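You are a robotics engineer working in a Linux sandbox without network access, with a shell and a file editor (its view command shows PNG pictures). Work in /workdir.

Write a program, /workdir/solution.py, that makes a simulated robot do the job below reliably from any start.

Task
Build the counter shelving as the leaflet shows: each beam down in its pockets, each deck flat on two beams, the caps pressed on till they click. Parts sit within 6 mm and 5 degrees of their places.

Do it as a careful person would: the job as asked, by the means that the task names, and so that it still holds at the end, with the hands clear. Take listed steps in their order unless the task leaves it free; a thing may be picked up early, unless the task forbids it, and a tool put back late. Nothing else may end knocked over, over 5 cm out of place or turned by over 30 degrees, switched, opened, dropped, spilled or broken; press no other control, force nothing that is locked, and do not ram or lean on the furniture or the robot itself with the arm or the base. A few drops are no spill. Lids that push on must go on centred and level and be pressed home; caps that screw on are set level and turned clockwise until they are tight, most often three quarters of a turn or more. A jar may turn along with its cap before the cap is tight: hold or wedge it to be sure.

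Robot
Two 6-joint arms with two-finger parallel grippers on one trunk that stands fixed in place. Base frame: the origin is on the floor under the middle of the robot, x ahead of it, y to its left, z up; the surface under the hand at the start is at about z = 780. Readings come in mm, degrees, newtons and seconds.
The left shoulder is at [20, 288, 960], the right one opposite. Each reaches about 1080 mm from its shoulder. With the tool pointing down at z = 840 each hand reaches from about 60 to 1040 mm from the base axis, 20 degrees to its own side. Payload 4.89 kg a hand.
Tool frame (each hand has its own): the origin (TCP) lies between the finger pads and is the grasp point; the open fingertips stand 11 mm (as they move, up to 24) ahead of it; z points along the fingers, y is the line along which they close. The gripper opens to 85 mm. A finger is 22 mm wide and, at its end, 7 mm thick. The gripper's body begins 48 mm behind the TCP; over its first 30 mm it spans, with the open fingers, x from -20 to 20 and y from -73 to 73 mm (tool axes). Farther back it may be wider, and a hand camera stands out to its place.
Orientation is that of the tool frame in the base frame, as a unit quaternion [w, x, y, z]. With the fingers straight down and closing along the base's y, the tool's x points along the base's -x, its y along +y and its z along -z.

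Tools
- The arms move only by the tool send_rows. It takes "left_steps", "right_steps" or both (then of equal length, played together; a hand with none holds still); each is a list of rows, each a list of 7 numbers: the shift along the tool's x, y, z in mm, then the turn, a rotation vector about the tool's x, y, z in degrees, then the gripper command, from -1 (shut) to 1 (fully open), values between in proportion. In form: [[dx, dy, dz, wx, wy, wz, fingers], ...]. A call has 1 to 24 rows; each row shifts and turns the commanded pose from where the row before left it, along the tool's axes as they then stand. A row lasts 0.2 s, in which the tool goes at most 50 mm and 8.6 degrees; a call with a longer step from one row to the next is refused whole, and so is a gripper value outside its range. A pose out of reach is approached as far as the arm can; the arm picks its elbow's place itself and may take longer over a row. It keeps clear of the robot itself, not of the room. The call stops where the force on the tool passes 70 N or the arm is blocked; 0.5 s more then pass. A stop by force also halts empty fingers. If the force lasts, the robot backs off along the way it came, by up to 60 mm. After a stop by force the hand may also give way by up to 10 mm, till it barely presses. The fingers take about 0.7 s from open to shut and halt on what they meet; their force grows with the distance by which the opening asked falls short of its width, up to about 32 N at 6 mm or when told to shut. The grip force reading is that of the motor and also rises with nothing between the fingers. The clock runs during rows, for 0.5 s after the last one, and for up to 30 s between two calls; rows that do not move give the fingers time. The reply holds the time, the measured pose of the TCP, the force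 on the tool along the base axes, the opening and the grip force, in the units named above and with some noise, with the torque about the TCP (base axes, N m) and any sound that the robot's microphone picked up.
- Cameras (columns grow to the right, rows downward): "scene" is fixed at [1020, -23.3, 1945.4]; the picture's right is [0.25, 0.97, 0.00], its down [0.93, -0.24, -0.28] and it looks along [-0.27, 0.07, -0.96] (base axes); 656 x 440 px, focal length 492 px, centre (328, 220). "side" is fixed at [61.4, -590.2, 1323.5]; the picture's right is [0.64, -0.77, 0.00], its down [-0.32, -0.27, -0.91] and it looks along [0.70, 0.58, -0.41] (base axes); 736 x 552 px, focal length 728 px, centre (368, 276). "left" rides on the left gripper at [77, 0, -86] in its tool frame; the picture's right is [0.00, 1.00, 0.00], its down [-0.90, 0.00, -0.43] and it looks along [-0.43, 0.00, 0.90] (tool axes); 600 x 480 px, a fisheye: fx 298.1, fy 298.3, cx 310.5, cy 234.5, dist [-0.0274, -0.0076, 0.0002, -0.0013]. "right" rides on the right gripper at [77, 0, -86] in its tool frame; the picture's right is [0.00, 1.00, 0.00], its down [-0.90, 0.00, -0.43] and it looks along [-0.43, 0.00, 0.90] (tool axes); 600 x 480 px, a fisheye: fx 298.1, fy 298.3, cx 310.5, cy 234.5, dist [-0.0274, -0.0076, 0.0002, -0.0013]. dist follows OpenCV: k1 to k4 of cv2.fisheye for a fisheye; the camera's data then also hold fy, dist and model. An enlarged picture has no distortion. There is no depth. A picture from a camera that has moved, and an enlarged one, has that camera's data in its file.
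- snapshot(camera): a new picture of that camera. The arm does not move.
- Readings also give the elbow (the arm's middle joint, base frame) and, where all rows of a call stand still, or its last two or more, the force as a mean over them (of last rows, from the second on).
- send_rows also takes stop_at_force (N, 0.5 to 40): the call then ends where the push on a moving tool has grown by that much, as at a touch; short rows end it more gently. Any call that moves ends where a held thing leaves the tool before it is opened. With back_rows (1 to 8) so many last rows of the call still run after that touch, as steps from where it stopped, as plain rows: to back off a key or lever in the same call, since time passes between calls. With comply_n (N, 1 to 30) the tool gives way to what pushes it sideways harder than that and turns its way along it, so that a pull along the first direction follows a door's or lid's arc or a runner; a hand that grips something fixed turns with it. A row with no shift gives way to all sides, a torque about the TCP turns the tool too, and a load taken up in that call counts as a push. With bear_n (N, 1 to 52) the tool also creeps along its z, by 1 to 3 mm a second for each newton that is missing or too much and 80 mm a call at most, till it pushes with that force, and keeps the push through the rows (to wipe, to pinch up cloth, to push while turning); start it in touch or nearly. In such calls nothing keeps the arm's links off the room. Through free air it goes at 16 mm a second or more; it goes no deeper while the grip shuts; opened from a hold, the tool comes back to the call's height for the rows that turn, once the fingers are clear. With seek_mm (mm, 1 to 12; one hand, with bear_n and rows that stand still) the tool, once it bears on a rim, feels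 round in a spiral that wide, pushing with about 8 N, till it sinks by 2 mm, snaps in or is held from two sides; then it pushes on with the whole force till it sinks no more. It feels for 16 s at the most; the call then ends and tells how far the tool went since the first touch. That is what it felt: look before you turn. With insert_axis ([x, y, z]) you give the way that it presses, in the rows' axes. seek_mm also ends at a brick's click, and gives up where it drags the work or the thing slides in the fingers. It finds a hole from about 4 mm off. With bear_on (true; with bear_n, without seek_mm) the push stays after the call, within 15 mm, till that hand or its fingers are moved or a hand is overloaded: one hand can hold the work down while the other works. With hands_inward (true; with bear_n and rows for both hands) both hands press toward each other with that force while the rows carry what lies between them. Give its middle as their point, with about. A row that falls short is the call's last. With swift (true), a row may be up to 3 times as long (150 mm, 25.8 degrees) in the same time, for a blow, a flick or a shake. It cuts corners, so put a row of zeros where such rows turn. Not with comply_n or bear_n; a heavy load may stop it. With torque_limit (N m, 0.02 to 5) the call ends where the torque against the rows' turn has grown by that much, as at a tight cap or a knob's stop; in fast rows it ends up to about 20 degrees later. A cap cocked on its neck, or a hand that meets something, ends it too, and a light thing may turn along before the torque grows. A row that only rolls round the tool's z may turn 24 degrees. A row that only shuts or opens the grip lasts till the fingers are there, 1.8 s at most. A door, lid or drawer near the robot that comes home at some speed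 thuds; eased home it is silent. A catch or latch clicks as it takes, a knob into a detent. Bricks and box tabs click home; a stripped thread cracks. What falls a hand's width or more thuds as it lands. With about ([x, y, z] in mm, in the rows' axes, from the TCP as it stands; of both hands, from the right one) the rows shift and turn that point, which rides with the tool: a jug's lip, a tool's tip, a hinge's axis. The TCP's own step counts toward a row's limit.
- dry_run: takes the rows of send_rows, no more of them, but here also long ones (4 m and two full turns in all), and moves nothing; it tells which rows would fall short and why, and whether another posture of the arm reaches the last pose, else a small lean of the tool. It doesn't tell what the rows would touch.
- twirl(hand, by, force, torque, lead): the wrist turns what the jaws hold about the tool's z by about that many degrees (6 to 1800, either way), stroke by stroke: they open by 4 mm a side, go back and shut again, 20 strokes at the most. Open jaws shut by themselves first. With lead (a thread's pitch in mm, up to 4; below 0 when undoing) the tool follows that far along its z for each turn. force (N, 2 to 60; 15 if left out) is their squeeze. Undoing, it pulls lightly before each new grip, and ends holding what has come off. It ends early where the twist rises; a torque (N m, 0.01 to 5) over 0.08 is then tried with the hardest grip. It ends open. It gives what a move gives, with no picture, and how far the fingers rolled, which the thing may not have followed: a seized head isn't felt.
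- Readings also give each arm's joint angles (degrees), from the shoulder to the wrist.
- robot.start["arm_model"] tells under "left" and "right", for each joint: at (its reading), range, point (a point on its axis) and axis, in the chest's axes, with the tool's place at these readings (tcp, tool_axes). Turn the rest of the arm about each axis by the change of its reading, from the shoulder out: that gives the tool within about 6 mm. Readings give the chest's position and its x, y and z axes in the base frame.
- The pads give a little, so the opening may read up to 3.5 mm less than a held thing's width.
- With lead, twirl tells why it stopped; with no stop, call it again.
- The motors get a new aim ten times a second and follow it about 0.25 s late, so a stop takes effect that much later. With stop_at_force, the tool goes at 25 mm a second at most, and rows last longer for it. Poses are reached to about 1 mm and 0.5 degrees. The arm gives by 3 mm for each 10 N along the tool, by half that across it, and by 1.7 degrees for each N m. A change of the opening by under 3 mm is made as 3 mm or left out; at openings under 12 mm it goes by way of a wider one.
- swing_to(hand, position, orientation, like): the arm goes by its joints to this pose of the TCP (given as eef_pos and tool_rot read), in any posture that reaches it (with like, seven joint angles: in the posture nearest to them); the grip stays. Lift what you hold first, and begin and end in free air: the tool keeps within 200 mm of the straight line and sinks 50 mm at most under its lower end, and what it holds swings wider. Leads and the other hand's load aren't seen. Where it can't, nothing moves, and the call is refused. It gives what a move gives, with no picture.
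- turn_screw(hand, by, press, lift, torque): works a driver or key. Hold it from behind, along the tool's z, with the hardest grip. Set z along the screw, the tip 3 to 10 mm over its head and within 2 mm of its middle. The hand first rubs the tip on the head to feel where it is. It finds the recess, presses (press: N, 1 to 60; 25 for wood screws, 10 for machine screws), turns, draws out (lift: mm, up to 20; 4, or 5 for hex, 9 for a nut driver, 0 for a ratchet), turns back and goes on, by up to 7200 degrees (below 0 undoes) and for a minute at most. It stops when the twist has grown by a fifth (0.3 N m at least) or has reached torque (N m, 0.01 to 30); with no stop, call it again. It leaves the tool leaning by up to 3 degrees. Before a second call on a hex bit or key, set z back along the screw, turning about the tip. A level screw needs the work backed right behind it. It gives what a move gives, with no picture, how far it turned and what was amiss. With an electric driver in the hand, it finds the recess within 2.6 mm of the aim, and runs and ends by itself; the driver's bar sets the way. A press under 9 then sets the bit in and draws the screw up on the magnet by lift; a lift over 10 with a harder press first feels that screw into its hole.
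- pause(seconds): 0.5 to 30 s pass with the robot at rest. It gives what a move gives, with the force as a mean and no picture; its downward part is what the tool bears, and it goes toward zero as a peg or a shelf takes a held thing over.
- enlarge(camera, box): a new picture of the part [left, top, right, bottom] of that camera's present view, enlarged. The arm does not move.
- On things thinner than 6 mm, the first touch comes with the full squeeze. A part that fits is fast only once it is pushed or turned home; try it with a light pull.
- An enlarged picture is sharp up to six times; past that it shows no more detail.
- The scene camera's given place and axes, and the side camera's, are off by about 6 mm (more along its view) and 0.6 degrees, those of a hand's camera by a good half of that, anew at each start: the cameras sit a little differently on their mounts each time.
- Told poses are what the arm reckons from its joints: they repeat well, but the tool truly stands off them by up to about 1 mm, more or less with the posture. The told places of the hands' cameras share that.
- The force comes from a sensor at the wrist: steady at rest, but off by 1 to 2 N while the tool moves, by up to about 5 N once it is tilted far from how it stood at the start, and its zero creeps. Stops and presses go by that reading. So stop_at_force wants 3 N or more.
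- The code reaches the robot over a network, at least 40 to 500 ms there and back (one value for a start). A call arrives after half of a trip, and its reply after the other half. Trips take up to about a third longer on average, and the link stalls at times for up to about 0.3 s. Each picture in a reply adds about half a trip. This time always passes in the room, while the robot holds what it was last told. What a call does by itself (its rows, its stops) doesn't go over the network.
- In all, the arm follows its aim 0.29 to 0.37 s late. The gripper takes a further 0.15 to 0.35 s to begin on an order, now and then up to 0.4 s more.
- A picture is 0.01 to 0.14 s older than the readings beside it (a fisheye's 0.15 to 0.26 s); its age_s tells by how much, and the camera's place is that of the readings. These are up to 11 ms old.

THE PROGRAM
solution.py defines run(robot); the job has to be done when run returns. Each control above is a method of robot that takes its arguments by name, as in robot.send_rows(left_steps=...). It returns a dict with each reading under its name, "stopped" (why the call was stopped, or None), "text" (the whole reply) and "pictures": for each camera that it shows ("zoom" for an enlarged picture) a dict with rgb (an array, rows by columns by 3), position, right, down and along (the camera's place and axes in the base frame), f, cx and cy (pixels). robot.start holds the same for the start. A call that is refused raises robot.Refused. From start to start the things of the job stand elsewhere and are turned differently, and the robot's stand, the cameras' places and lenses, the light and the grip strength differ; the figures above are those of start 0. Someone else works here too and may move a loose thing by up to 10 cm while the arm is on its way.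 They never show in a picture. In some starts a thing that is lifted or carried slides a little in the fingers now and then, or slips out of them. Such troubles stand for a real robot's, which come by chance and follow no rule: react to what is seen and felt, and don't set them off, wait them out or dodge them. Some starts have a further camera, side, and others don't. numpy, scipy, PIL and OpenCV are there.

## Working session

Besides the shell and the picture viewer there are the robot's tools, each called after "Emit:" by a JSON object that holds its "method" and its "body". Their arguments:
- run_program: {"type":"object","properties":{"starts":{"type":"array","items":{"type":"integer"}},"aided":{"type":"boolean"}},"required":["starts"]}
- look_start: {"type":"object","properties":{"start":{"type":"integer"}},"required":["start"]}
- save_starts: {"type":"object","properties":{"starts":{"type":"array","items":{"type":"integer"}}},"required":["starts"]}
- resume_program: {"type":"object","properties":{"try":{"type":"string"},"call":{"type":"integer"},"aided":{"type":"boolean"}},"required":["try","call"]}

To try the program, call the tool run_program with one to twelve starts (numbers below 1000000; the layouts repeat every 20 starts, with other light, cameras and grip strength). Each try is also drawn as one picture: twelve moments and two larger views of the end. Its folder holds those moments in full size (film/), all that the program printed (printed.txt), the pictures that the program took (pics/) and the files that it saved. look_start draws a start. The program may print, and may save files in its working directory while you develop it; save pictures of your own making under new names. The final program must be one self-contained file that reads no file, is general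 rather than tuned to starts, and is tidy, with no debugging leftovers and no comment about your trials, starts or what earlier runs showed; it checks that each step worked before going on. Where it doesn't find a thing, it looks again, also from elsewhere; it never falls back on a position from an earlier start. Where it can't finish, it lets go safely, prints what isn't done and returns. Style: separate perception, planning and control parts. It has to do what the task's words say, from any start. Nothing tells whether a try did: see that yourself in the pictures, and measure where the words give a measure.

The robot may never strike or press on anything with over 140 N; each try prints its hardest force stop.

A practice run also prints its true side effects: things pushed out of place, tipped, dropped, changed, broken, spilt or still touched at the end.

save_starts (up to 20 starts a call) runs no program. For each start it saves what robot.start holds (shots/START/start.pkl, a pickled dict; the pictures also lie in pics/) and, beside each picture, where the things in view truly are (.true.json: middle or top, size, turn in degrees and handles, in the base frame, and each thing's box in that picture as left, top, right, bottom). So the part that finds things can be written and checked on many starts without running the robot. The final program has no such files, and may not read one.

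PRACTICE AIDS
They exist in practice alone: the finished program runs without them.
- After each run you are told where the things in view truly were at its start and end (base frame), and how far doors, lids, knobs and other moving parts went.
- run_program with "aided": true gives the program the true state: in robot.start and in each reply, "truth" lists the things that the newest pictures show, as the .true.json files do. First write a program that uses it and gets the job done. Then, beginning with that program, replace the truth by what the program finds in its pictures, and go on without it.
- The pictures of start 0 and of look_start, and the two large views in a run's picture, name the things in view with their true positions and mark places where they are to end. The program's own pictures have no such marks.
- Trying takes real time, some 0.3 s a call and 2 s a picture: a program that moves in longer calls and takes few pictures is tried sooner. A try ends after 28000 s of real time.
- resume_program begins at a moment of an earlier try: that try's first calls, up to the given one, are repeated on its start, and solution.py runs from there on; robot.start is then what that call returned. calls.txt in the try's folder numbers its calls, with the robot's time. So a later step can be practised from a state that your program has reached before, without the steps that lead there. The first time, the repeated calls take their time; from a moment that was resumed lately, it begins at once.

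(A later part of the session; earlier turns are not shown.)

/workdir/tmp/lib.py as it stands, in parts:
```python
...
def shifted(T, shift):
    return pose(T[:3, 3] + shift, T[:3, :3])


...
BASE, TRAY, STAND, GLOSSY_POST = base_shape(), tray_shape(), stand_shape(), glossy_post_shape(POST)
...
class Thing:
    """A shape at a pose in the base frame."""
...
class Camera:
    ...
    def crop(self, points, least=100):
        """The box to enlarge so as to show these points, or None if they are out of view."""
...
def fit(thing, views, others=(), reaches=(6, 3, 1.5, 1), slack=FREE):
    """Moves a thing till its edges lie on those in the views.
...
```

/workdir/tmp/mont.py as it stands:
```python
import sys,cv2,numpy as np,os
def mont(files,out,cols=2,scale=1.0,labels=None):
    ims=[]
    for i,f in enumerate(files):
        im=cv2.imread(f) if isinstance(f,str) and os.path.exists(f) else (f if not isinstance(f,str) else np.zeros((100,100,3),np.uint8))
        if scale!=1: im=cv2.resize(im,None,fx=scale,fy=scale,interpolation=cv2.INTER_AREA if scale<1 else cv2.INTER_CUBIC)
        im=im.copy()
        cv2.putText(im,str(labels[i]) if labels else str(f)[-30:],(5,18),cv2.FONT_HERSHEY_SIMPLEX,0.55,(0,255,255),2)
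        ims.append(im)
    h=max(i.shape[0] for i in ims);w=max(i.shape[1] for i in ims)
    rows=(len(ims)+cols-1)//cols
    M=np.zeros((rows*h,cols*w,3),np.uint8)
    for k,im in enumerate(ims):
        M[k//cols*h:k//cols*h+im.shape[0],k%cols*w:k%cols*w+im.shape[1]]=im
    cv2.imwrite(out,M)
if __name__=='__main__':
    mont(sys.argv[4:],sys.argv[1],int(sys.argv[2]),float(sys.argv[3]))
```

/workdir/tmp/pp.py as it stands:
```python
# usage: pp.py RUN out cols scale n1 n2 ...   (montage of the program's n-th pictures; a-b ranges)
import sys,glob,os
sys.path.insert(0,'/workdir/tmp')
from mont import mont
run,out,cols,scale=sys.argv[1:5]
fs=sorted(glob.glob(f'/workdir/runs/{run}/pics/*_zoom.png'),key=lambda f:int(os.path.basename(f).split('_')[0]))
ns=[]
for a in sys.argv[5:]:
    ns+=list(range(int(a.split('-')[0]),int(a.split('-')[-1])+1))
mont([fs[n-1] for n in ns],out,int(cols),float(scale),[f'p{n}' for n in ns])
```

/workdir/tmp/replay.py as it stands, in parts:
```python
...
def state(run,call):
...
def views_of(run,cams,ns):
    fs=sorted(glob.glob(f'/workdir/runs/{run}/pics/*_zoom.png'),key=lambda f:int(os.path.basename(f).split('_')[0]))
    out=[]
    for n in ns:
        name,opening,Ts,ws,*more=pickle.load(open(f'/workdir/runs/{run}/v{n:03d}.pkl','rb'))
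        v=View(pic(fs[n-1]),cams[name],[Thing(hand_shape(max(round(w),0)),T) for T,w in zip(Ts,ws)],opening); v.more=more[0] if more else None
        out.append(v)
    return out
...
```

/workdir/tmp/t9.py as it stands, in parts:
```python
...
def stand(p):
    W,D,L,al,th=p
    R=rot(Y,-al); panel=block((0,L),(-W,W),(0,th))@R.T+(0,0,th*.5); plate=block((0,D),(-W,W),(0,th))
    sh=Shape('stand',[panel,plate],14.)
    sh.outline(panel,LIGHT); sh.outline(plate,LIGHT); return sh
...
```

View /workdir/tmp/o.png

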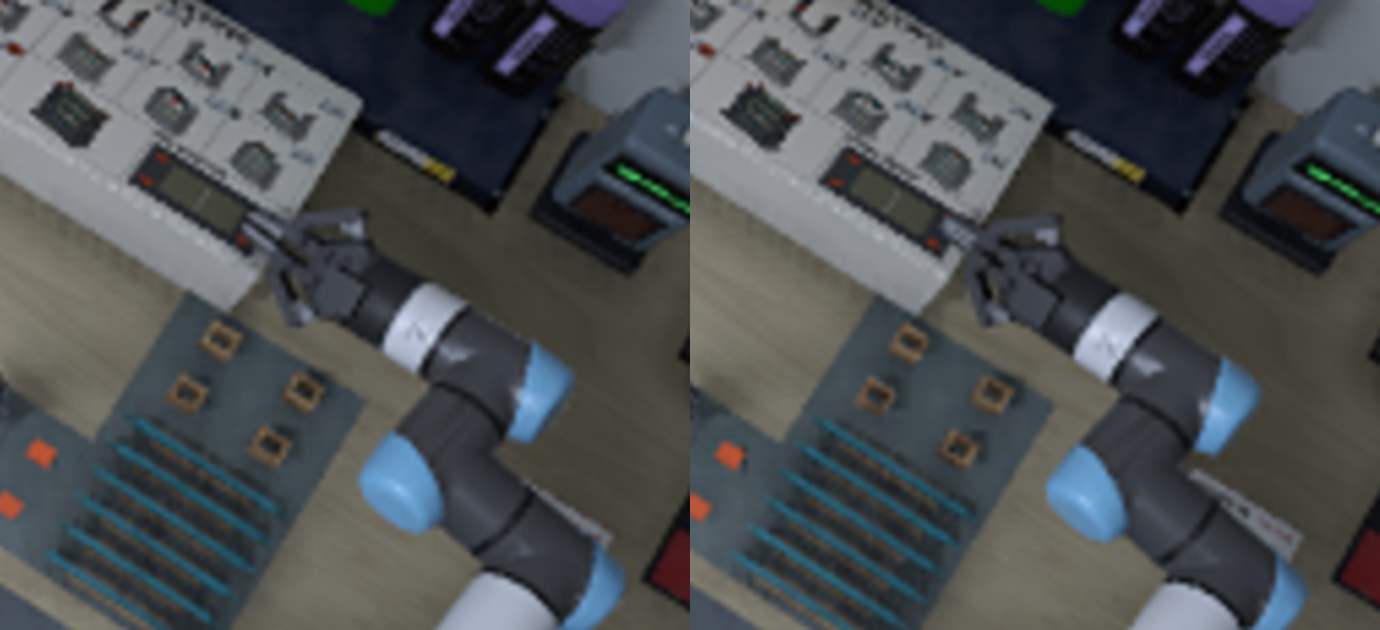

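```bash
cd /workdir; python3 -c "
from PIL import Image
ims=[Image.open(f'runs/056_start239/film/{n}.png').convert('RGB').crop((270,30,500,240)).resize((690,630),Image.LANCZOS) for n in ('00_0s','07_357s','08_449s','09_576s')]
o=Image.new('RGB',(1380,1260)); [o.paste(i,(690*(k%2),630*(k//2))) for k,i in enumerate(ims)]; o.save('tmp/o.png')
"; cd tmp; cat > u12.py <<'E'
from replay import *
run='056_start239'
for c in (36,66,145,193,223):
    sc,cams=state(run,c); print(c,vec(sc.stand.T),sc.stand.score,sc.stand.support)
E
python3 u12.py; grep -n "def find_stand" -A32 ../src/f_find.py
```

```text
36 [928.87  52.49 973.45  -3.66  85.47   3.75] 1.0 0.0
66 [928.87  52.49 973.45  -3.66  85.47   3.75] 1.0 0.0
145 [928.87  52.49 973.45  -3.66  85.47   3.75] 1.0 0.0
193 [928.87  52.49 973.45  -3.66  85.47   3.75] 1.0 0.0
223 [928.87  52.49 973.45  -3.66  85.47   3.75] 1.0 0.0
144:def find_stand(views):
145-    """The leaflet's stand, upright or toppled onto its back."""
146-    evidence = Evidence(views, "white", BENCH[0] + 5 * Z, BENCH[1] + 290 * Z, (10, 10, 10))
147-    panel = sheet((20, 280), (-190, 190), 63.3, STAND_FOLD)
148-    beside = np.vstack([sheet((20, 280), (y, y), 32, STAND_FOLD) for y in (-232, 232)] + [sheet((325, 325), (-190, 190), 63, STAND_FOLD)])
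149-    plate, beside_plate = sheet((15, 175), (-190, 190), 53.3), np.vstack([sheet((15, 175), (y, y), 20) for y in (-232, 232)])
150-    guesses = [*itertools.islice(evidence.scan(panel, beside, turns(-30, 30, 3), [TABLE_Z + 4], 0.1), 1),
151-               *itertools.islice(evidence.scan(np.vstack([plate, panel[:21]]), beside_plate, turns(-30, 30, 3, rot(Y, 87)),
152-                                               [TABLE_Z + 195], 0.1), 1)]
153-    guesses = [Thing(STAND, shifted(T, back * X)) for T in guesses for back in (-30, -15, 0, 15)]
154-    stand = best_fit(guesses, views, reaches=(20, 15, 8, 4, 2)) if guesses else None
155-    return stand if stand and stand.score > 0.35 else None
156-
157-
158-def find_tray(views, hiders):
159-    top = TABLE_Z + MAT_THICKNESS
160-    evidence = Evidence(views, "mat", BENCH[0] + 8 * Z, BENCH[1] + 8 * Z, (5, 5, 5), hiders)
161-    inside = np.vstack([sheet((-50, 265), (y, y), 35) for y in (-428, -230, 230, 428)] + [sheet((x, x), (-420, 420), 60) for x in (-52, 76)])
162-    outside = np.vstack([sheet((-50, 265), (y, y), 35) for y in (-453, 453)] + [sheet((-75, -75), (-420, 420), 60)]
163-                        + [sheet((290, 290), (y, y + 180), 45) for y in (-420, 240)])
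164-    return first_fitting(evidence.scan(inside, outside, turns(-20, 20, 1), [top], 0.2), TRAY, views, hiders, (8, 5, 3, 1.5), LEVEL, 0.25)
165-
166-
167-def find_base(views, others, near):
168-    """The base plate with all that stands on it, looked for outward from where it is thought to be."""
169-    shifts = sorted(sheet((-100, 100), (-100, 100), 12.5), key=np.linalg.norm)
170-    poses = (near.T @ pose(shift, rot(Z, angle)) for shift in shifts for angle in (0, -6, 6))
171-    return first_fitting(poses, near.shape, views, others, (8, 5, 3, 1.5, 1), LEVEL, 0.42, None)
172-
173-
174-def rod(axis, half_length, step):
175-    return np.linspace(-half_length, half_length, 1 + round(2 * half_length / step))[:, None] * axis
176-
```

View /workdir/tmp/o.png

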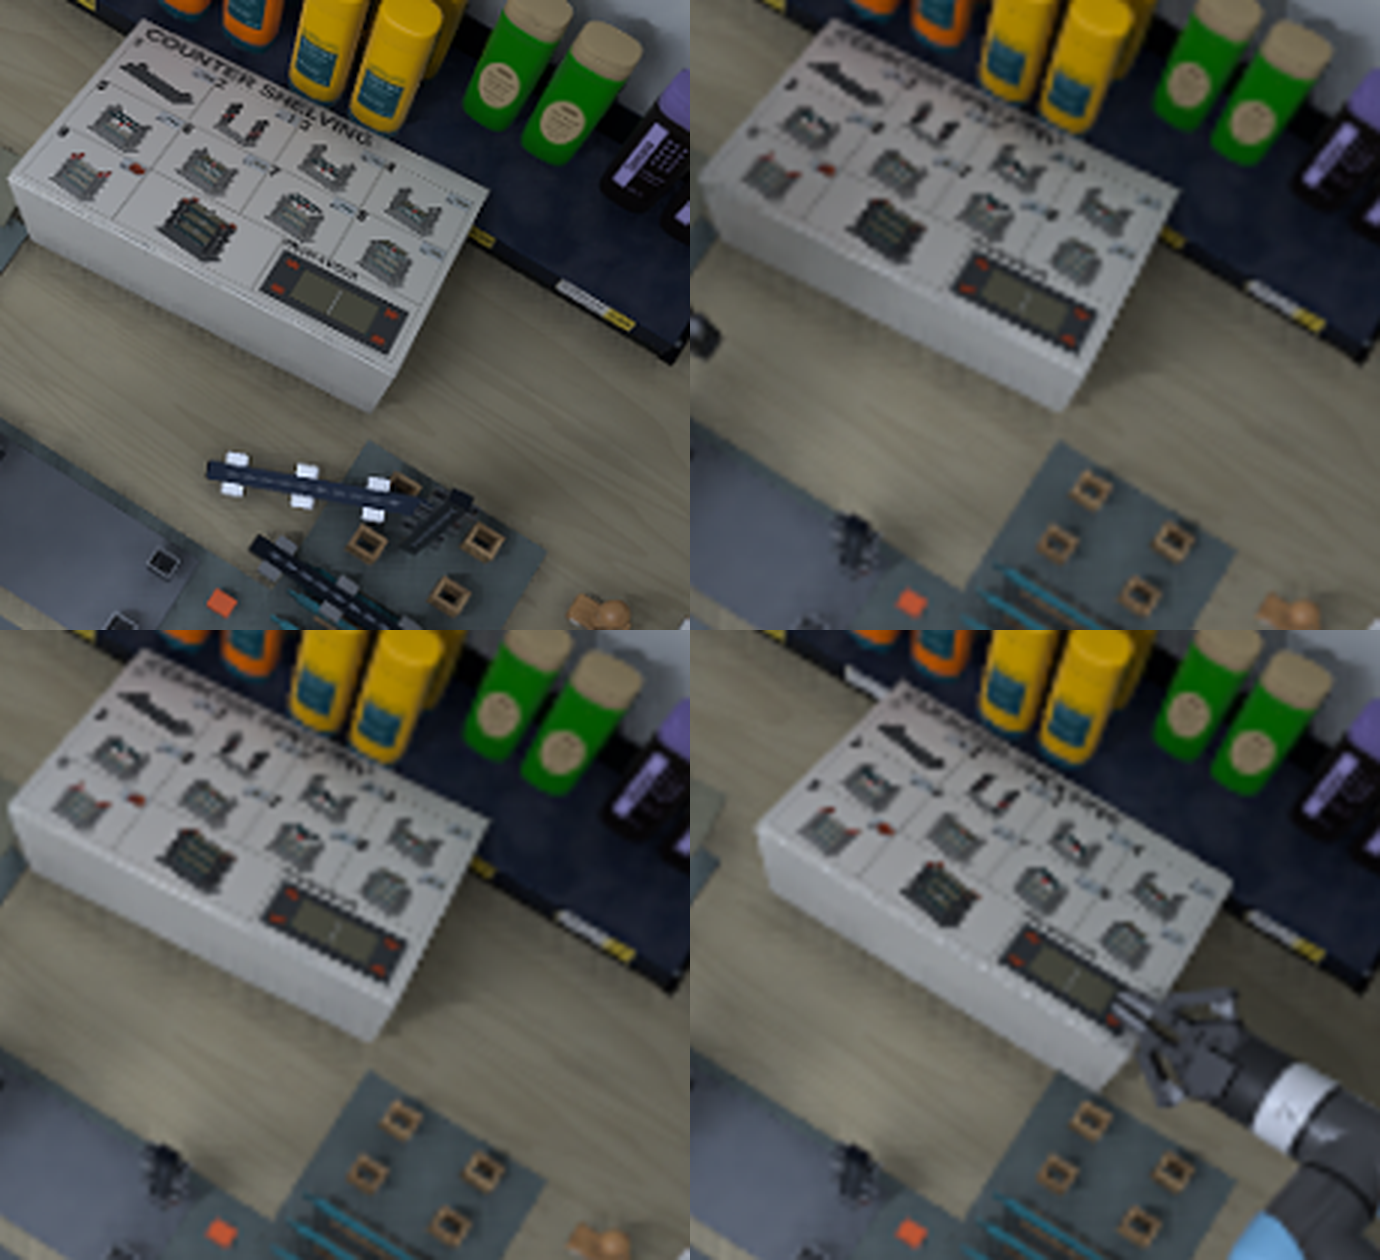

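```bash
cd /workdir; export OMP_NUM_THREADS=1; python3 tmp/pp.py 056_start239 tmp/o.png 4 0.6 76 77 78 79 80 81 82 83; cd tmp; cat > u12.py <<'E'
from replay import *
run='056_start239'
sc,cams=state(run,223)
for ns in ([73,74,75],[76,77],[78],[79,80],[81,82,83]):
    vs=views_of(run,cams,ns)
    res=[]
    for dy in (0,-20,-40,-60,-80):
        f=fit(Thing(STAND,shifted(sc.stand.T,dy*Y)),vs,[],(20,15,8,4,2))
        res.append(f)
    b=max(res,key=lambda f:f.score*f.support)
    print(ns,[(round(f.score,2),round(f.support)) for f in res],vec(b.T))
E
python3 u12.py
```

```text
[73, 74, 75] [(0.62, 47), (0.46, 36), (0.42, 32), (0.34, 26), (0.29, 28)] [928.58  48.1  972.2   -3.61  84.71   3.8 ]
[76, 77] [(0.0, 0), (0.24, 10), (0.03, 1), (0.09, 2), (0.0, 0)] [ 889.09   52.36 1040.31   26.39   77.95   46.55]
[78] [(0.69, 20), (0.68, 19), (0.68, 19), (0.66, 18), (0.65, 18)] [928.87  52.74 973.47  -3.61  85.45   4.04]
[79, 80] [(0.09, 3), (0.16, 7), (0.19, 9), (0.15, 9), (0.3, 11)] [923.14 -34.69 972.39  -6.39  76.62  -2.56]
[81, 82, 83] [(0.41, 96), (0.46, 111), (0.6, 152), (0.74, 203), (0.74, 204)] [926.3   -5.91 971.22   0.14  86.95  -0.32]
```

View /workdir/tmp/o.png

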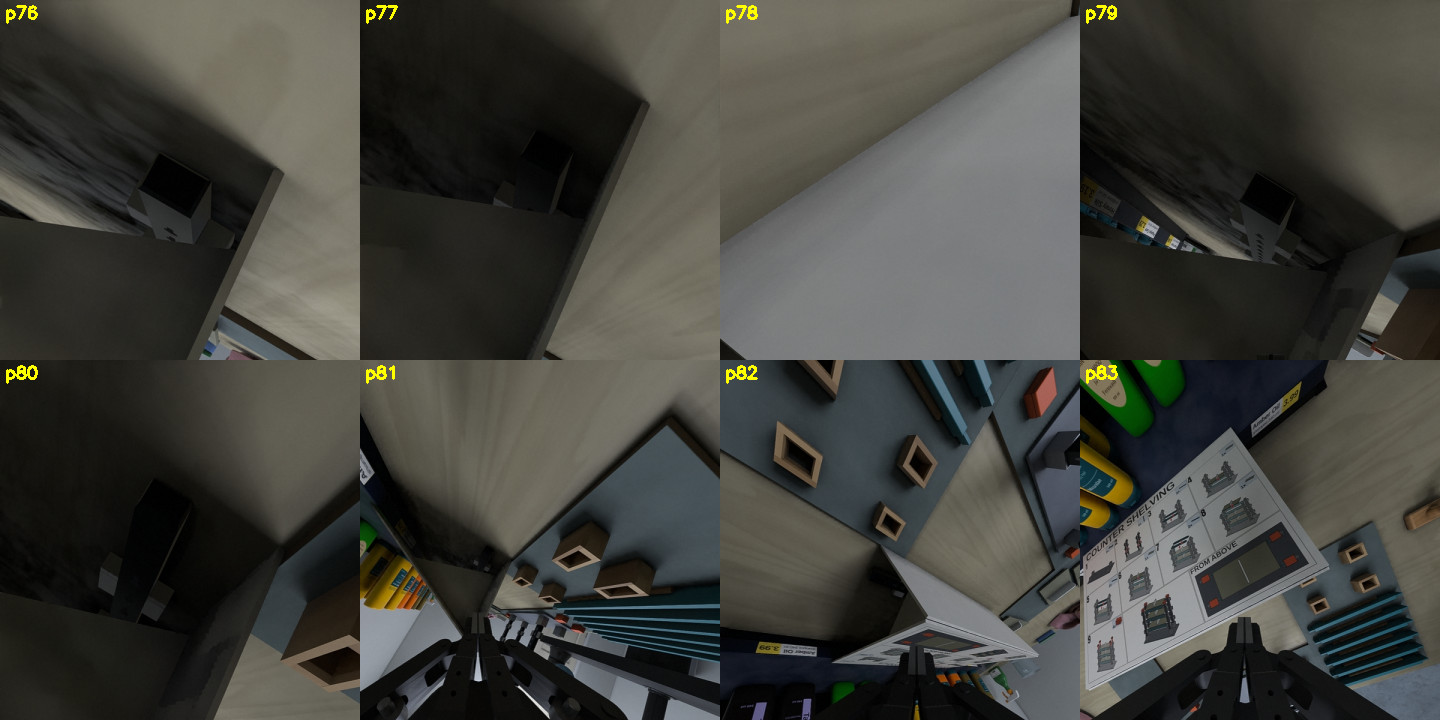

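```bash
cd /workdir; for r in 045_start179 046_start199 051_start219; do echo == $r; grep -n "MOVE Drag post" -A14 runs/$r/log.txt | grep -v "shelving\|CHECK" | cut -c1-210 | head -40; done; ls runs/051_start219/film
```

```text
== 045_start179
108:c208 p82 t531 MOVE Drag post [975.0 20.8 787.8 4.94 -123.7 -123.3] right 0.00 [985.8 -188.1 787.8 -0.78 -126.3 -126.1] True [998.2 -105.1 815.6]
109-c215 p83 t579 touch True [0.59 0.36 -2.48] [-0.70 -0.90 0.30]
110-c216 p83 t580   drag 0 [0.59 0.26 -2.48] [-1.30 -0.60 6.80]
111-c217 p83 t582   drag 1 [-0.51 -12.9 -2.68] [-1.10 2.40 7.20]
112-c218 p83 t584   drag 2 [0.19 -27.7 -2.68] [-0.80 3.90 8.20]
113-c219 p83 t586   drag 3 [0.19 -43.1 -3.98] [0.20 2.00 4.40]
114-c220 p83 t588   drag 4 [-0.51 -59.9 -8.68] [-0.90 -0.20 -0.40]
115-c221 p83 t590   drag 5 [-0.51 -74.7 -11.4] [0.40 -0.20 -0.50]
116-c227 p85 t603 inspect post [978.1 -38.9 787.8] [0.45 0.47 -0.03 0.42] [[1.84 1.14] [4.91 2.40] [23.6 8.57] [47.2 8.78]]
117-c227 p85 t603   wider 0.64 [979.1 -20.2 787.8]
119:c227 p85 t603 MOVE Drag post [979.1 -20.2 787.8 3.34 -125.9 -125.1] right 0.00 [1011.7 -181.1 787.8 8.65 -123.3 -122.5] True [993.9 -148.1 816.2]
120-c231 p86 t640 glance 0.51 42.6 [0.11 0.20 -0.23] 0.91
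121-c234 p86 t646 touch True [-0.57 -0.66 -3.02] [0.20 0.50 0.70]
122-c235 p86 t647   drag 0 [-0.57 -0.66 -3.12] [-0.90 0.80 7.10]
123-c236 p86 t649   drag 1 [3.53 -13.9 -3.42] [-0.40 3.40 6.10]
124-c237 p86 t651   drag 2 [7.43 -27.9 -3.32] [-0.70 3.40 8.30]
125-c238 p86 t653   drag 3 [11.5 -42.7 -3.32] [-1.30 4.20 8.80]
126-c239 p86 t656   drag 4 [15.4 -57.3 -3.22] [-0.30 3.40 7.60]
127-c240 p86 t658   drag 5 [19.7 -72.0 -3.42] [-0.70 3.20 7.30]
128-c241 p86 t660   drag 6 [23.3 -85.9 -3.42] [-0.10 3.90 7.80]
129-c242 p86 t662   drag 7 [27.5 -100.4 -3.22] [-0.80 3.60 7.50]
130-c243 p86 t664   drag 8 [31.7 -115.5 -3.32] [-0.30 3.30 8.80]
131-c244 p86 t666   drag 9 [35.4 -129.6 -3.22] [-0.70 3.80 8.00]
132-c245 p86 t667   drag 10 [39.8 -143.8 -3.32] [-0.50 3.90 7.70]
133-c252 p88 t679 inspect post [1011.7 -181.1 787.8] [0.18 0.30 -0.03 0.32] [[1.24 0.87] [4.10 2.98] [30.6 176.4] [140.9 176.8]]
--
143:c298 p109 t800 MOVE Drag post [1019.6 -177.0 787.7 -90.0 -2.88 4.65] right 90.4 [980.4 -253.9 787.7 -89.5 11.3 -9.52] True [1022.7 -288.3 821.5]
144-c304 p110 t823 glance 0.86 38.7 [0.08 0.14 -0.18] 0.22
145-c307 p110 t829 touch True [-0.19 0.44 -1.54] [-0.60 -0.20 0.30]
146-c308 p110 t830   drag 0 [-0.29 0.54 -1.74] [-1.20 -0.60 6.00]
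147-c309 p110 t832   drag 1 [-9.79 -9.26 -1.74] [2.30 2.40 8.00]
148-c310 p110 t834   drag 2 [-20.5 -21.1 -1.64] [1.30 1.60 7.50]
149-c311 p110 t836   drag 3 [-30.8 -30.8 -1.74] [1.20 2.70 6.70]
150-c312 p110 t838   drag 4 [-41.1 -42.1 -1.64] [3.20 2.00 8.80]
151-c313 p110 t840   drag 5 [-51.8 -52.6 -1.84] [2.50 2.70 9.30]
152-c314 p110 t842   drag 6 [-62.4 -62.9 -1.64] [2.60 2.70 7.50]
153-c321 p112 t853 inspect post [980.4 -253.9 787.7] [0.07 0.07 -0.03 -0.03] [[0.85 0.59] [2.74 6.64] [24.8 50.3] [125.5 163.1]]
154-c321 p112 t853   wider 0.56 [956.6 -249.2 786.8]
156:c321 p112 t853 MOVE Drag post [956.6 -249.2 786.8 -89.9 -0.21 0.63] right 90.4 [992.5 -260.4 786.8 -89.7 6.54 -6.13] True [951.9 -203.9 820.5]
157-c326 p113 t872 glance 0.79 54.3 [0.40 -0.81 -0.09] 0.12
== 046_start199
92:c152 p59 t403 MOVE Drag post [976.8 21.5 785.0 5.26 -125.4 -122.9] right 0.00 [987.0 -187.5 785.0 -0.19 -127.9 -125.4] True [999.0 -104.5 815.0]
93-c159 p60 t451 touch True [-0.31 0.30 -1.71] [-0.30 -0.30 1.40]
94-c160 p60 t453   drag 0 [-0.21 0.40 -1.71] [-1.30 0.30 7.70]
95-c161 p60 t455   drag 1 [-0.31 -13.4 -2.01] [0.40 3.10 7.20]
96-c162 p60 t457   drag 2 [-0.01 -28.4 -1.81] [0.00 3.60 6.00]
97-c163 p60 t459   drag 3 [-0.01 -44.8 -6.11] [-0.30 -0.20 -0.30]
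98-c164 p60 t462   drag 4 [-0.51 -60.2 -9.21] [-0.20 0.50 -0.40]
99-c170 p62 t477 inspect post [979.0 -23.3 785.0] [0.38 0.40 -0.03 0.43 0.20 -0.12] [[1.47 1.10] [5.41 2.19] [12.2 175.0] [37.5 3.15] [80.1 4.30] [70.5 10.7]]
100-c170 p62 t477   wider 0.49 [980.0 0.69 786.1]
102:c170 p62 t477 MOVE Drag post [980.0 0.69 786.1 3.82 -125.3 -125.1] right 0.00 [988.0 -208.7 786.1 -0.42 -127.3 -127.1] True [998.5 -125.9 814.0]
103-c178 p63 t526 touch True [-0.07 -0.69 -0.77] [-0.30 -0.80 1.10]
104-c179 p63 t528   drag 0 [-0.07 -0.79 -0.77] [-1.70 -0.70 7.10]
105-c180 p63 t530   drag 1 [-0.07 -13.2 -0.77] [-0.50 3.60 7.60]
106-c181 p63 t532   drag 2 [-0.17 -29.2 -2.37] [-1.80 2.30 5.30]
107-c182 p63 t534   drag 3 [0.13 -44.0 -2.47] [0.10 3.00 6.20]
108-c183 p63 t536   drag 4 [0.03 -58.5 -2.27] [-0.10 4.00 7.30]
109-c184 p63 t539   drag 5 [0.13 -76.1 -7.07] [-0.60 -0.50 0.10]
110-c185 p63 t541   drag 6 [0.03 -90.5 -9.27] [-0.30 -0.60 0.20]
111-c191 p65 t554 inspect post [982.9 -74.1 786.1] [0.37 0.37 0.60 0.61 0.10 0.27] [[2.02 1.22] [4.38 1.02] [20.9 1.38] [19.9 179.3] [81.1 2.61] [62.8 2.91]]
113:c191 p65 t554 MOVE Drag post [984.3 -54.3 786.9 -90.5 -1.24 0.48] right 90.7 [1021.8 -258.7 786.9 -90.2 -8.12 7.29] True [983.8 -178.0 819.6]
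114-c196 p66 t574 glance 0.07 3.74 [-0.30 0.39 0.06] 0.21
115-c197 p66 t576 TROUBLE a post has moved
117-c197 p66 t576 stirred [984.3 -54.3]
118-c204 p69 t592 found beam []
119-c208 p71 t608 inspect post [984.3 -52.8 785.6] [0.68 0.66 -0.03 0.24 0.30] [[1.11 0.91] [1.20 0.95] [33.3 179.1] [75.1 1.46] [72.5 1.14]]
120:c208 p71 t608 MOVE Drag post [983.9 -52.7 786.6 -90.5 -1.65 0.95] right 90.7 [1022.0 -257.2 786.6 -90.2 -8.25 7.49] True [978.3 -172.9 819.2]
121-c213 p72 t630 glance 0.71 48.6 [0.33 -0.56 -0.34] 0.30
122-c216 p72 t636 touch True [0.05 -0.41 -1.13] [-0.30 0.30 1.00]
123-c217 p72 t638   drag 0 [-0.05 -0.41 -1.23] [-1.20 0.60 7.20]
124-c218 p72 t640   drag 1 [3.95 -13.4 -1.53] [-1.00 3.60 7.10]
125-c219 p72 t642   drag 2 [7.25 -28.1 -1.63] [-1.50 4.80 9.40]
126-c220 p72 t645   drag 3 [11.2 -43.1 -1.33] [-1.10 3.80 7.10]
127-c221 p72 t647   drag 4 [15.2 -58.4 -1.53] [0.00 3.70 7.10]
128-c222 p72 t649   drag 5 [18.8 -71.8 -1.53] [-0.90 4.10 7.80]
129-c223 p72 t651   drag 6 [22.6 -87.0 -1.43] [-1.40 4.40 9.00]
130-c224 p72 t653   drag 7 [26.6 -101.3 -1.43] [-0.40 3.50 7.10]
131-c225 p72 t655   drag 8 [30.0 -116.2 -1.33] [-1.70 3.90 6.80]
132-c226 p72 t658   drag 9 [33.9 -129.7 -1.53] [-0.90 3.90 8.30]
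133-c227 p72 t660   drag 10 [37.9 -144.9 -1.43] [-0.60 4.50 9.80]
134-c228 p72 t662   drag 11 [41.8 -159.0 -1.43] [-0.70 4.10 7.10]
== 051_start219
111:c205 p85 t546 MOVE Drag post [976.2 22.3 787.7 5.22 -123.9 -123.6] right 0.00 [988.4 -36.2 787.7 6.96 -123.0 -122.7] True [999.2 -103.7 815.5]
112-c212 p86 t594 touch True [0.22 -0.04 -2.19] [0.10 0.90 1.50]
113-c213 p86 t595   drag 0 [0.22 -0.14 -2.19] [-1.40 0.70 7.60]
114-c214 p86 t598   drag 1 [3.62 -12.9 -2.29] [-1.40 4.20 6.70]
115-c215 p86 t600   drag 2 [7.32 -27.2 -2.49] [0.30 4.60 7.90]
116-c216 p86 t602   drag 3 [10.9 -41.5 -2.29] [-0.70 3.30 7.60]
117-c223 p88 t617 inspect post [988.4 -36.2 787.7] [0.62 0.62 -0.03 0.26 0.31 0.35] [[2.27 1.69] [3.04 2.79] [2.96 178.1] [24.5 178.2] [76.7 1.19] [77.0 3.66]]
119:c223 p88 t617 MOVE Drag post [991.1 -37.3 786.9 6.34 -126.1 -123.1] right 90.9 [1034.1 -241.8 786.9 12.7 -122.8 -120.0] True [1002.9 -160.5 821.4]
120-c230 p89 t638 touch True [-0.10 -0.24 -4.08] [0.80 0.00 1.10]
121-c231 p89 t640   drag 0 [-0.10 -0.24 -4.18] [-0.70 -0.10 6.30]
122-c232 p89 t642   drag 1 [3.10 -12.9 -4.18] [-1.40 3.40 7.70]
123-c233 p89 t644   drag 2 [7.00 -29.2 -4.18] [-0.60 1.30 5.90]
124-c234 p89 t646   drag 3 [11.8 -42.6 -3.98] [-0.70 2.30 7.90]
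125-c235 p89 t648   drag 4 [15.2 -57.1 -4.28] [-0.70 3.20 8.10]
126-c236 p89 t650   drag 5 [18.8 -71.3 -4.18] [-1.00 3.90 8.10]
127-c237 p89 t652   drag 6 [22.8 -87.5 -4.08] [-0.50 1.30 7.50]
128-c238 p89 t654   drag 7 [26.7 -100.4 -4.08] [0.80 3.50 7.70]
129-c239 p89 t656   drag 8 [30.7 -114.9 -4.18] [-2.00 3.50 7.40]
130-c240 p89 t658   drag 9 [34.8 -129.0 -4.08] [-1.80 4.60 8.90]
131-c241 p89 t660   drag 10 [37.6 -143.9 -4.08] [-0.80 3.20 6.90]
132-c242 p89 t662   drag 11 [42.2 -159.4 -3.98] [-0.50 2.00 7.30]
133-c243 p89 t664   drag 12 [45.7 -173.0 -4.08] [-1.10 2.90 7.40]
--
141:c261 p96 t715 MOVE Drag post [1046.6 -239.1 786.8 -90.3 -2.71 4.16] right 90.4 [971.8 -369.1 786.8 -90.3 -2.71 4.16] True [1035.4 -234.7 818.4]
142-c265 p97 t729 glance 0.67 51.1 [1.34 0.13 -0.00] 0.97
143-c268 p97 t734 touch True [0.72 -0.26 -0.51] [0.10 0.40 0.90]
144-c269 p97 t736   drag 0 [0.72 -0.16 -0.61] [-0.40 0.10 5.90]
145-c270 p97 t738   drag 1 [-6.98 -11.6 -0.71] [3.50 3.40 5.90]
146-c271 p97 t740   drag 2 [-14.0 -25.2 -0.71] [2.10 2.50 6.40]
147-c272 p97 t742   drag 3 [-21.8 -37.8 -0.91] [3.90 3.20 8.20]
148-c273 p97 t744   drag 4 [-29.6 -51.1 -0.81] [1.60 2.20 7.30]
149-c274 p97 t747   drag 5 [-36.6 -63.4 -0.61] [2.70 3.40 8.90]
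150-c275 p97 t749   drag 6 [-44.5 -76.7 -0.71] [1.60 2.80 7.20]
151-c276 p97 t751   drag 7 [-51.6 -89.6 -0.81] [2.10 3.20 6.10]
152-c277 p97 t753   drag 8 [-59.3 -103.1 -0.81] [3.10 2.90 9.00]
153-c278 p97 t755   drag 9 [-66.7 -116.2 -0.91] [2.80 2.60 7.70]
154-c284 p99 t764 inspect post [971.8 -369.1 786.8] [0.68 0.69 0.67 0.00 0.35 0.30] [[2.18 1.42] [2.97 11.6] [3.00 168.1] [181.5 5.94] [73.0 11.6] [77.1 12.6]]
00_0s.png
01_40s.png
02_110s.png
03_211s.png
04_300s.png
05_435s.png
06_689s.png
07_951s.png
08_1243s.png
09_1535s.png
10_1792s.png
11_2039s.png
```

```bash
cd /workdir; cat src/n_handle.py
```

```text
# ---------------------------------------------------------------- control: handling parts

ENTRY = {POST: SOCKET_DEPTH, BEAM: POCKET_HEIGHT, DECK: DECK_CLEAT, CAP: CAP_HEIGHT - CAP_ROOF}
DRAG_PRESS, GIVE = 8.0, 0.5


class Handler:
    """Takes parts, draws them nearer, lays them down and builds them in."""

    def __init__(self, rig, lookout):
        self.rig, self.lookout = rig, lookout

    @property
    def scene(self):
        return self.lookout.scene

    def travel(self, arm, T, opening=None):
        solids = self.scene.solids()
        arm.other.park(solids)
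        if opening is not None:
            arm.back_off(solids)
            arm.set_opening(opening)
        q = arm.kinematics.posture(T)
        if q is None or not arm.go(q, solids):
            raise Trouble(f"the {arm.side} arm has no way there")

    @contextlib.contextmanager
    def attempt(self, arm, T):
        """Notes a failure at the tool pose T, and then backs the hand out the way it came."""
        try:
            yield
        except Trouble:
            self.scene.failures.append(T)
            arm.retrace()
            raise

    def take(self, pick):
        arm, part, planned = pick.arm, pick.part, pick.T
        with self.attempt(arm, planned):
            self.travel(arm, shifted(planned, pick.back), pick.opening)
            self.lookout.glance(part, arm)
        T = pick.T
        with self.attempt(arm, T):
            arm.reach(shifted(T, 28 * unit(pick.back)), 14.0)
            stopped = arm.reach(T, 5.0, stop_at_force=6)
            log("approach", stopped, inv(T) @ arm.T, arm.force)
            if stopped and gap(arm.T, T)[0] > 3:
                raise Trouble(f"the fingers met something on the way to a {part.shape.kind}")
            self.lift(pick, [shifted(P, T[:3, 3] - planned[:3, 3]) for P in pick.lifts])
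        if pick.pull is None:
            self.lookout.find_load(arm)
        else:
            self.pull_free(arm, pick.pull)

    def pull_free(self, arm, way):
        """Pulls the held part out of a wedge and lets go. If it sits tight, the other hand holds the tray down."""
        start, helper = arm.T, arm.other
        try:
            if not self.pull(arm, start, way, 12, 20):
                hold = tray_hold(self.scene, helper, start[:3, 3], way)
                if hold is None:
                    raise Trouble("no hand can hold the tray")
                with self.attempt(helper, hold):
                    self.travel(helper, shifted(hold, 25 * Z), 0)
                    self.touch(helper, hold)
                    self.press(helper, 48)
                    self.rig.shaken = True
                    self.pull(arm, start, way, 46, 600)
                helper.straight(shifted(helper.T, 30 * Z), 10.0, 1)
        finally:
            if arm.load:
                self.scene.loose.append(arm.held())
                self.scene.failures.append(start)
                self.release(arm)

    def pull(self, arm, start, way, most, patience):
        """Pulls steadily with up to so much force, for so many seconds at most. Tells whether the part came free."""
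        along, unloaded, until = unit(way), arm.force, self.rig.time + patience
        left, drag = np.linalg.norm(way), 0.0
        while self.rig.time < until and (left > 0 or drag > 8 and left > -30):
            step = np.clip(GIVE * (most - drag), 0, 2.5)
            if arm.straight(shifted(arm.aim, step * along), 2.5, 2 if step > 1.5 else 16):
                break
            left, drag = (way - (arm.T - start)[:3, 3]) @ along, (unloaded - arm.force) @ along
            log("  pull", left, drag, arm.force, arm.other.force, arm.other.T[:3, 3])
        arm.straight(arm.T, 5.0, 2)
        return left <= 0 and drag <= 8

    def lift(self, pick, poses):
        """Shuts the fingers on a part and draws it out; puts it back if it doesn't come."""
        arm, part, grasp, mark = pick.arm, pick.part, pick.grasp, len(pick.arm.trail)
        try:
            arm.set_opening(0)
            log("shut", arm.width, grasp.width, arm.force, arm.reading("gripper_force"))
            if not -4.0 < arm.width - grasp.width < 5.0:
                raise Trouble(f"the fingers didn't shut on a {part.shape.kind}")
            self.scene.loose.remove(part)
            arm.load, arm.grip = Thing(part.shape, grasp.held), arm.width
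            for P in poses:
                arm.creep(P, 12.0)
            log("lifted", arm.width, arm.force)
            if not -4.0 < arm.width - grasp.width < 1.5:
                raise Trouble(f"a {part.shape.kind} lies askew in the fingers")
        except Lost:
            raise
        except Trouble:
            arm.retrace(mark)
            if arm.load:
                self.scene.loose.append(part)
            arm.load = None
            arm.set_opening(pick.opening)
            raise

    def release(self, arm):
        arm.load = None
        arm.set_opening(arm.width + 14)
        arm.straight(arm.aim @ pose(-30 * Z), 5.0, 1, stop_at_force=8)
        arm.trail = []

    def put_down(self, arm, placing):
        above, down = (P @ inv(arm.load.T) for P in placing.poses)
        with self.attempt(arm, down):
            self.travel(arm, above)
            self.lookout.find_load(arm)
            down = placing.poses[-1] @ inv(arm.load.T)
            arm.creep(shifted(down, 35 * Z))
            arm.reach(shifted(down, -10 * Z), 4.0, stop_at_force=5)
            log("put down", arm.T[2, 3] - down[2, 3])
            if arm.T[2, 3] - down[2, 3] > 15:
                raise Trouble(f"something lies where a {arm.load.shape.kind} was to go")
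        self.scene.loose.append(arm.held())
        self.release(arm)

    def drag(self, drag):
        """Moves a part along with the shut fingertips or a held beam. Returns the pose that it should then have."""
        arm, part, planned = drag.arm, drag.part, drag.part.T
        with self.attempt(arm, drag.tools[0]):
            self.travel(arm, shifted(drag.tools[0], 12 * Z), 0)
            self.lookout.glance(part, arm)
        tools = [shifted(T, (part.at - planned[:3, 3]) * (1, 1, 0)) for T in drag.tools]
        with self.attempt(arm, drag.tools[0]):
            arm.creep(shifted(tools[0], 10 * Z))
            done = self.draw(arm, tools) if drag.pressed else self.push(arm, tools)
        arm.straight(shifted(arm.T, 12 * Z - 6 * (not drag.pressed) * unit(tools[-1][:3, 3] - tools[0][:3, 3])), 5.0, 1, stop_at_force=8)
        self.scene.failures.append(drag.tools[0])
        self.scene.drag_goals[part], end = drag.goals, blend(planned, drag.end, done)
        if not drag.pressed and done < 0.5:
            self.scene.jams.append((end[:3, 3], (tools[-1] - tools[0])[:3, 3]))
        return end

    def draw(self, arm, tools):
        """Presses on a part from above and keeps that press along the tool poses. Returns the share of the way that it held."""
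        arm.rest()
        unloaded = arm.force
        stopped = arm.reach(shifted(tools[0], -12 * Z), 2.0, 1, stop_at_force=3)
        log("touch", bool(stopped), arm.T[:3, 3] - tools[0][:3, 3], arm.force - unloaded)
        if not stopped:
            raise Trouble("the fingertips didn't meet the part that they were to draw")
        arm.straight(shifted(arm.aim, -DRAG_PRESS * GIVE * Z), 2.0, 2)
        level = arm.T[2, 3]
        for done, (A, B) in enumerate(zip(tools, tools[1:])):
            push = arm.force - unloaded
            log("  drag", done, arm.T[:3, 3] - tools[0][:3, 3], push)
            rise = np.clip(0.7 * GIVE * (push[2] - DRAG_PRESS), -3, 3)
            if np.linalg.norm(push[:2]) > 12 or arm.T[2, 3] < level - 7 \
                    or arm.straight(shifted(arm.aim, B[:3, 3] - A[:3, 3] + rise * Z), 5.0, 2, stop_at_force=14):
                return max(done - 1, 0) / (len(tools) - 1)
        return 1.0

    def push(self, arm, tools):
        """Sets the fingertips down beside a part and pushes it along. Returns the share of the way that it went."""
        if arm.reach(tools[0], 2.0, 1, stop_at_force=4):
            if arm.T[2, 3] > tools[0][2, 3] + 3:
                raise Trouble("the fingertips met something beside the part that they were to push")
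            arm.straight(shifted(arm.T, 2 * Z), 2.0, 1)
        way = (tools[-1][:3, 3] - tools[0][:3, 3]) * (1, 1, 0)
        arm.straight(shifted(arm.aim, way), 5.0, 2, stop_at_force=8)
        log("push", arm.T[:3, 3] - tools[0][:3, 3], way, arm.force)
        return float(np.clip((arm.T[:3, 3] - tools[0][:3, 3]) @ way / (way @ way), 0, 1))

    def look_at_work(self, arm, watched, close):
        """Pictures of the shelving and the held part, by the working hand and by the one that watches."""
        whole, spots = [thing.corners() for thing in self.scene.shelving()], []
        if arm.load:
            held = arm.held()
            whole.append(padded(held.spheres()[::4, :3], 15))
            spots = [padded(spot, 22) for spot in apply(held.T, SIGHTS[held.shape]) if close and arm.sees(spot)]
        return (self.lookout.pictures_of(arm, np.vstack(whole), *spots[:1]),
                self.lookout.pictures_of(arm.other, np.vstack(whole)) if watched else [])

    def locate(self, arm, slot, watched, close):
        """Finds the shelving and the held part anew."""
        views, side_views = self.look_at_work(arm, watched, close)
        self.lookout.find_shelving(views, side_views)
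        if not self.lookout.find_load(arm, views + side_views):
            raise Trouble(f"the {slot} isn't where the fingers took it")

    def align(self, arm, slot, offsets, grip, watched, close):
        """Brings the held part to the first of the poses, given from its seat, that were planned for this grip."""
        for _ in range(3):
            self.locate(arm, slot, watched, close)
            poses = [self.scene.seat(slot) @ offset for offset in offsets]
            slid = np.greater(gap(inv(grip), inv(arm.load.T)), (2.5, 1.5)).any()
            if slid and not Planner(self.scene, arm.held(), [arm]).placing(arm, held_grasp(arm), poses, 0.0, slot, 2.5):
                raise Trouble(f"the {slot} has slid too far in the fingers")
            distance, angle = gap(arm.held().T, poses[0])
            log("align", poses[0][:3, 3] - arm.held().at, angle, slid)
            arm.creep(poses[0] @ inv(arm.load.T), 5.0, 4.0)
            if distance < 2.5 and angle < 1.5:
                return

    def free_posts(self, arm):
        """Eases a beam lengthwise both ways, so that a post which it has caught and pushed along can spring back."""
        middle, along = arm.aim, arm.held().T[:3, 0]
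        for shift in (3.5, -3.5, 0.0):
            arm.straight(shifted(middle, shift * along), 3.5, 2, stop_at_force=4)

    def descend(self, arm, slot, offset, watched):
        """Lowers the held part onto its seat, with more force only once it has entered. Tells whether it got there."""
        def height():
            return arm.held().at[2] - (self.scene.seat(slot) @ offset)[2, 3]

        margin, deepest = {CAP: (4, -4), BEAM: (2.5, -1.8)}.get(slot.shape, (2.5, -2.5))
        for force in (6, 12, 20):
            stopped = arm.reach(shifted(self.scene.seat(slot) @ offset, -7 * Z) @ inv(arm.load.T), 3.0, 1, stop_at_force=force)
            log("descend", force, bool(stopped), arm.held().at - (self.scene.seat(slot) @ offset)[:3, 3], arm.force, arm.reading("wrist_torque"))
            if not deepest < height() < margin and force < 20:
                self.locate(arm, slot, watched, False)
                log("  then", height())
            if not stopped or height() < margin or height() > ENTRY[slot.shape] - 4:
                break
        if not stopped:
            arm.straight(arm.T, 5.0, 1)
        elif slot.shape is BEAM and -5 < height() < deepest:
            # The notches over a beam's tabs let it sink deeper when it is the wrong way up.
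            arm.load.T = arm.load.T @ pose(rotation=rot(X, 180))
            raise Trouble(f"the {slot} is upside down")
        return -4 < height() < margin

    def press(self, arm, most):
        """Presses straight down, harder step by step, till a click is heard. Tells whether there was one."""
        start, heard = arm.aim, len(self.rig.sounds)
        for depth in np.arange(2.5, 40, 2.5):
            stopped = arm.straight(shifted(start, -depth * Z), 2.5, 2)
            log("  press", depth, arm.T[2, 3] - start[2, 3], arm.force, self.rig.sounds[heard:])
            if stopped or self.clicked(heard) or arm.force[2] > most or arm.T[2, 3] < start[2, 3] - 12:
                break
        return self.clicked(heard)

    def clicked(self, since):
        return any("snap" in sound or "click" in sound for sound in self.rig.sounds[since:])

    def insert(self, arm, placing):
        slot, heard, grip = placing.slot, len(self.rig.sounds), arm.load.T
        offsets = [inv(self.scene.seat(slot)) @ P for P in placing.poses]
        tools = [P @ inv(arm.load.T) for P in placing.poses]
        with self.attempt(arm, tools[-1]):
            self.travel(arm, tools[0])
            points = np.vstack([apply(placing.poses[k], WATCHED[slot.shape]) for k in (0, -2, -1)])
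            watched = self.lookout.watch(arm, [tools[-1] @ pose(-45 * Z), *tools], points)
            log("watched", watched, (arm.other.T @ CAMERA_MOUNT)[:3, 3] - placing.poses[-1][:3, 3])
            self.align(arm, slot, offsets, grip, watched, False)
            for k in range(1, len(offsets) - 1):
                arm.creep(self.scene.seat(slot) @ offsets[k] @ inv(arm.load.T), 5.0)
                if slot.shape is BEAM and k == len(offsets) - 2:
                    self.free_posts(arm)
                self.align(arm, slot, offsets[k:], grip, watched, True)
            for retries in (2, 1, 0):
                mark = len(arm.trail)
                if self.descend(arm, slot, offsets[-1], watched):
                    break
                if not retries:
                    raise Trouble(f"the {slot} doesn't go in")
                arm.retrace(mark)
                self.align(arm, slot, offsets[-2:], grip, watched, True)
        if slot.shape is CAP and not self.clicked(heard):
            self.press(arm, 36)
            arm.straight(arm.T, 5.0, 2)
        self.release(arm)
        views, side_views = self.look_at_work(arm, watched, False)
        self.lookout.find_shelving(views, side_views, [Thing(slot.shape, self.scene.seat(slot) @ offsets[-1])])
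        seat = self.scene.seat(slot) @ offsets[-1]
        if not self.lookout.seated(slot, seat, views + side_views):
            raise Trouble(f"the {slot} isn't in its place")
        self.scene.built[slot] = Thing(slot.shape, seat)
        if slot.shape is CAP and not self.clicked(heard):
            self.scene.unclicked.append(slot)

    def press_home(self, slot):
        """Presses a cap that sits on its post with the shut fingertips. Tells whether it clicked."""
        top = apply(self.scene.built[slot].T, CAP_HEIGHT / 2 * Z)
        plan = fingertip_press(self.scene, self.lookout.free_arms, top)
        if not plan:
            raise Trouble(f"no hand can press on the {slot}")
        arm, T = plan
        with self.attempt(arm, T):
            self.travel(arm, shifted(T, 25 * Z), 0)
            self.lookout.find_shelving(self.look_at_work(arm, False, False)[0])
            self.touch(arm, shifted(T, apply(self.scene.built[slot].T, CAP_HEIGHT / 2 * Z) - top))
            clicked = self.press(arm, 56)
        arm.straight(shifted(arm.T, 30 * Z), 10.0, 1)
        return clicked

    def touch(self, arm, T):
        """Lowers the hand till its fingertips meet what should lie under them at this pose."""
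        arm.creep(shifted(T, 12 * Z))
        if not arm.reach(shifted(T, -8 * Z), 3.0, 1, stop_at_force=5):
            raise Trouble("the fingertips didn't meet what they were to press")
```

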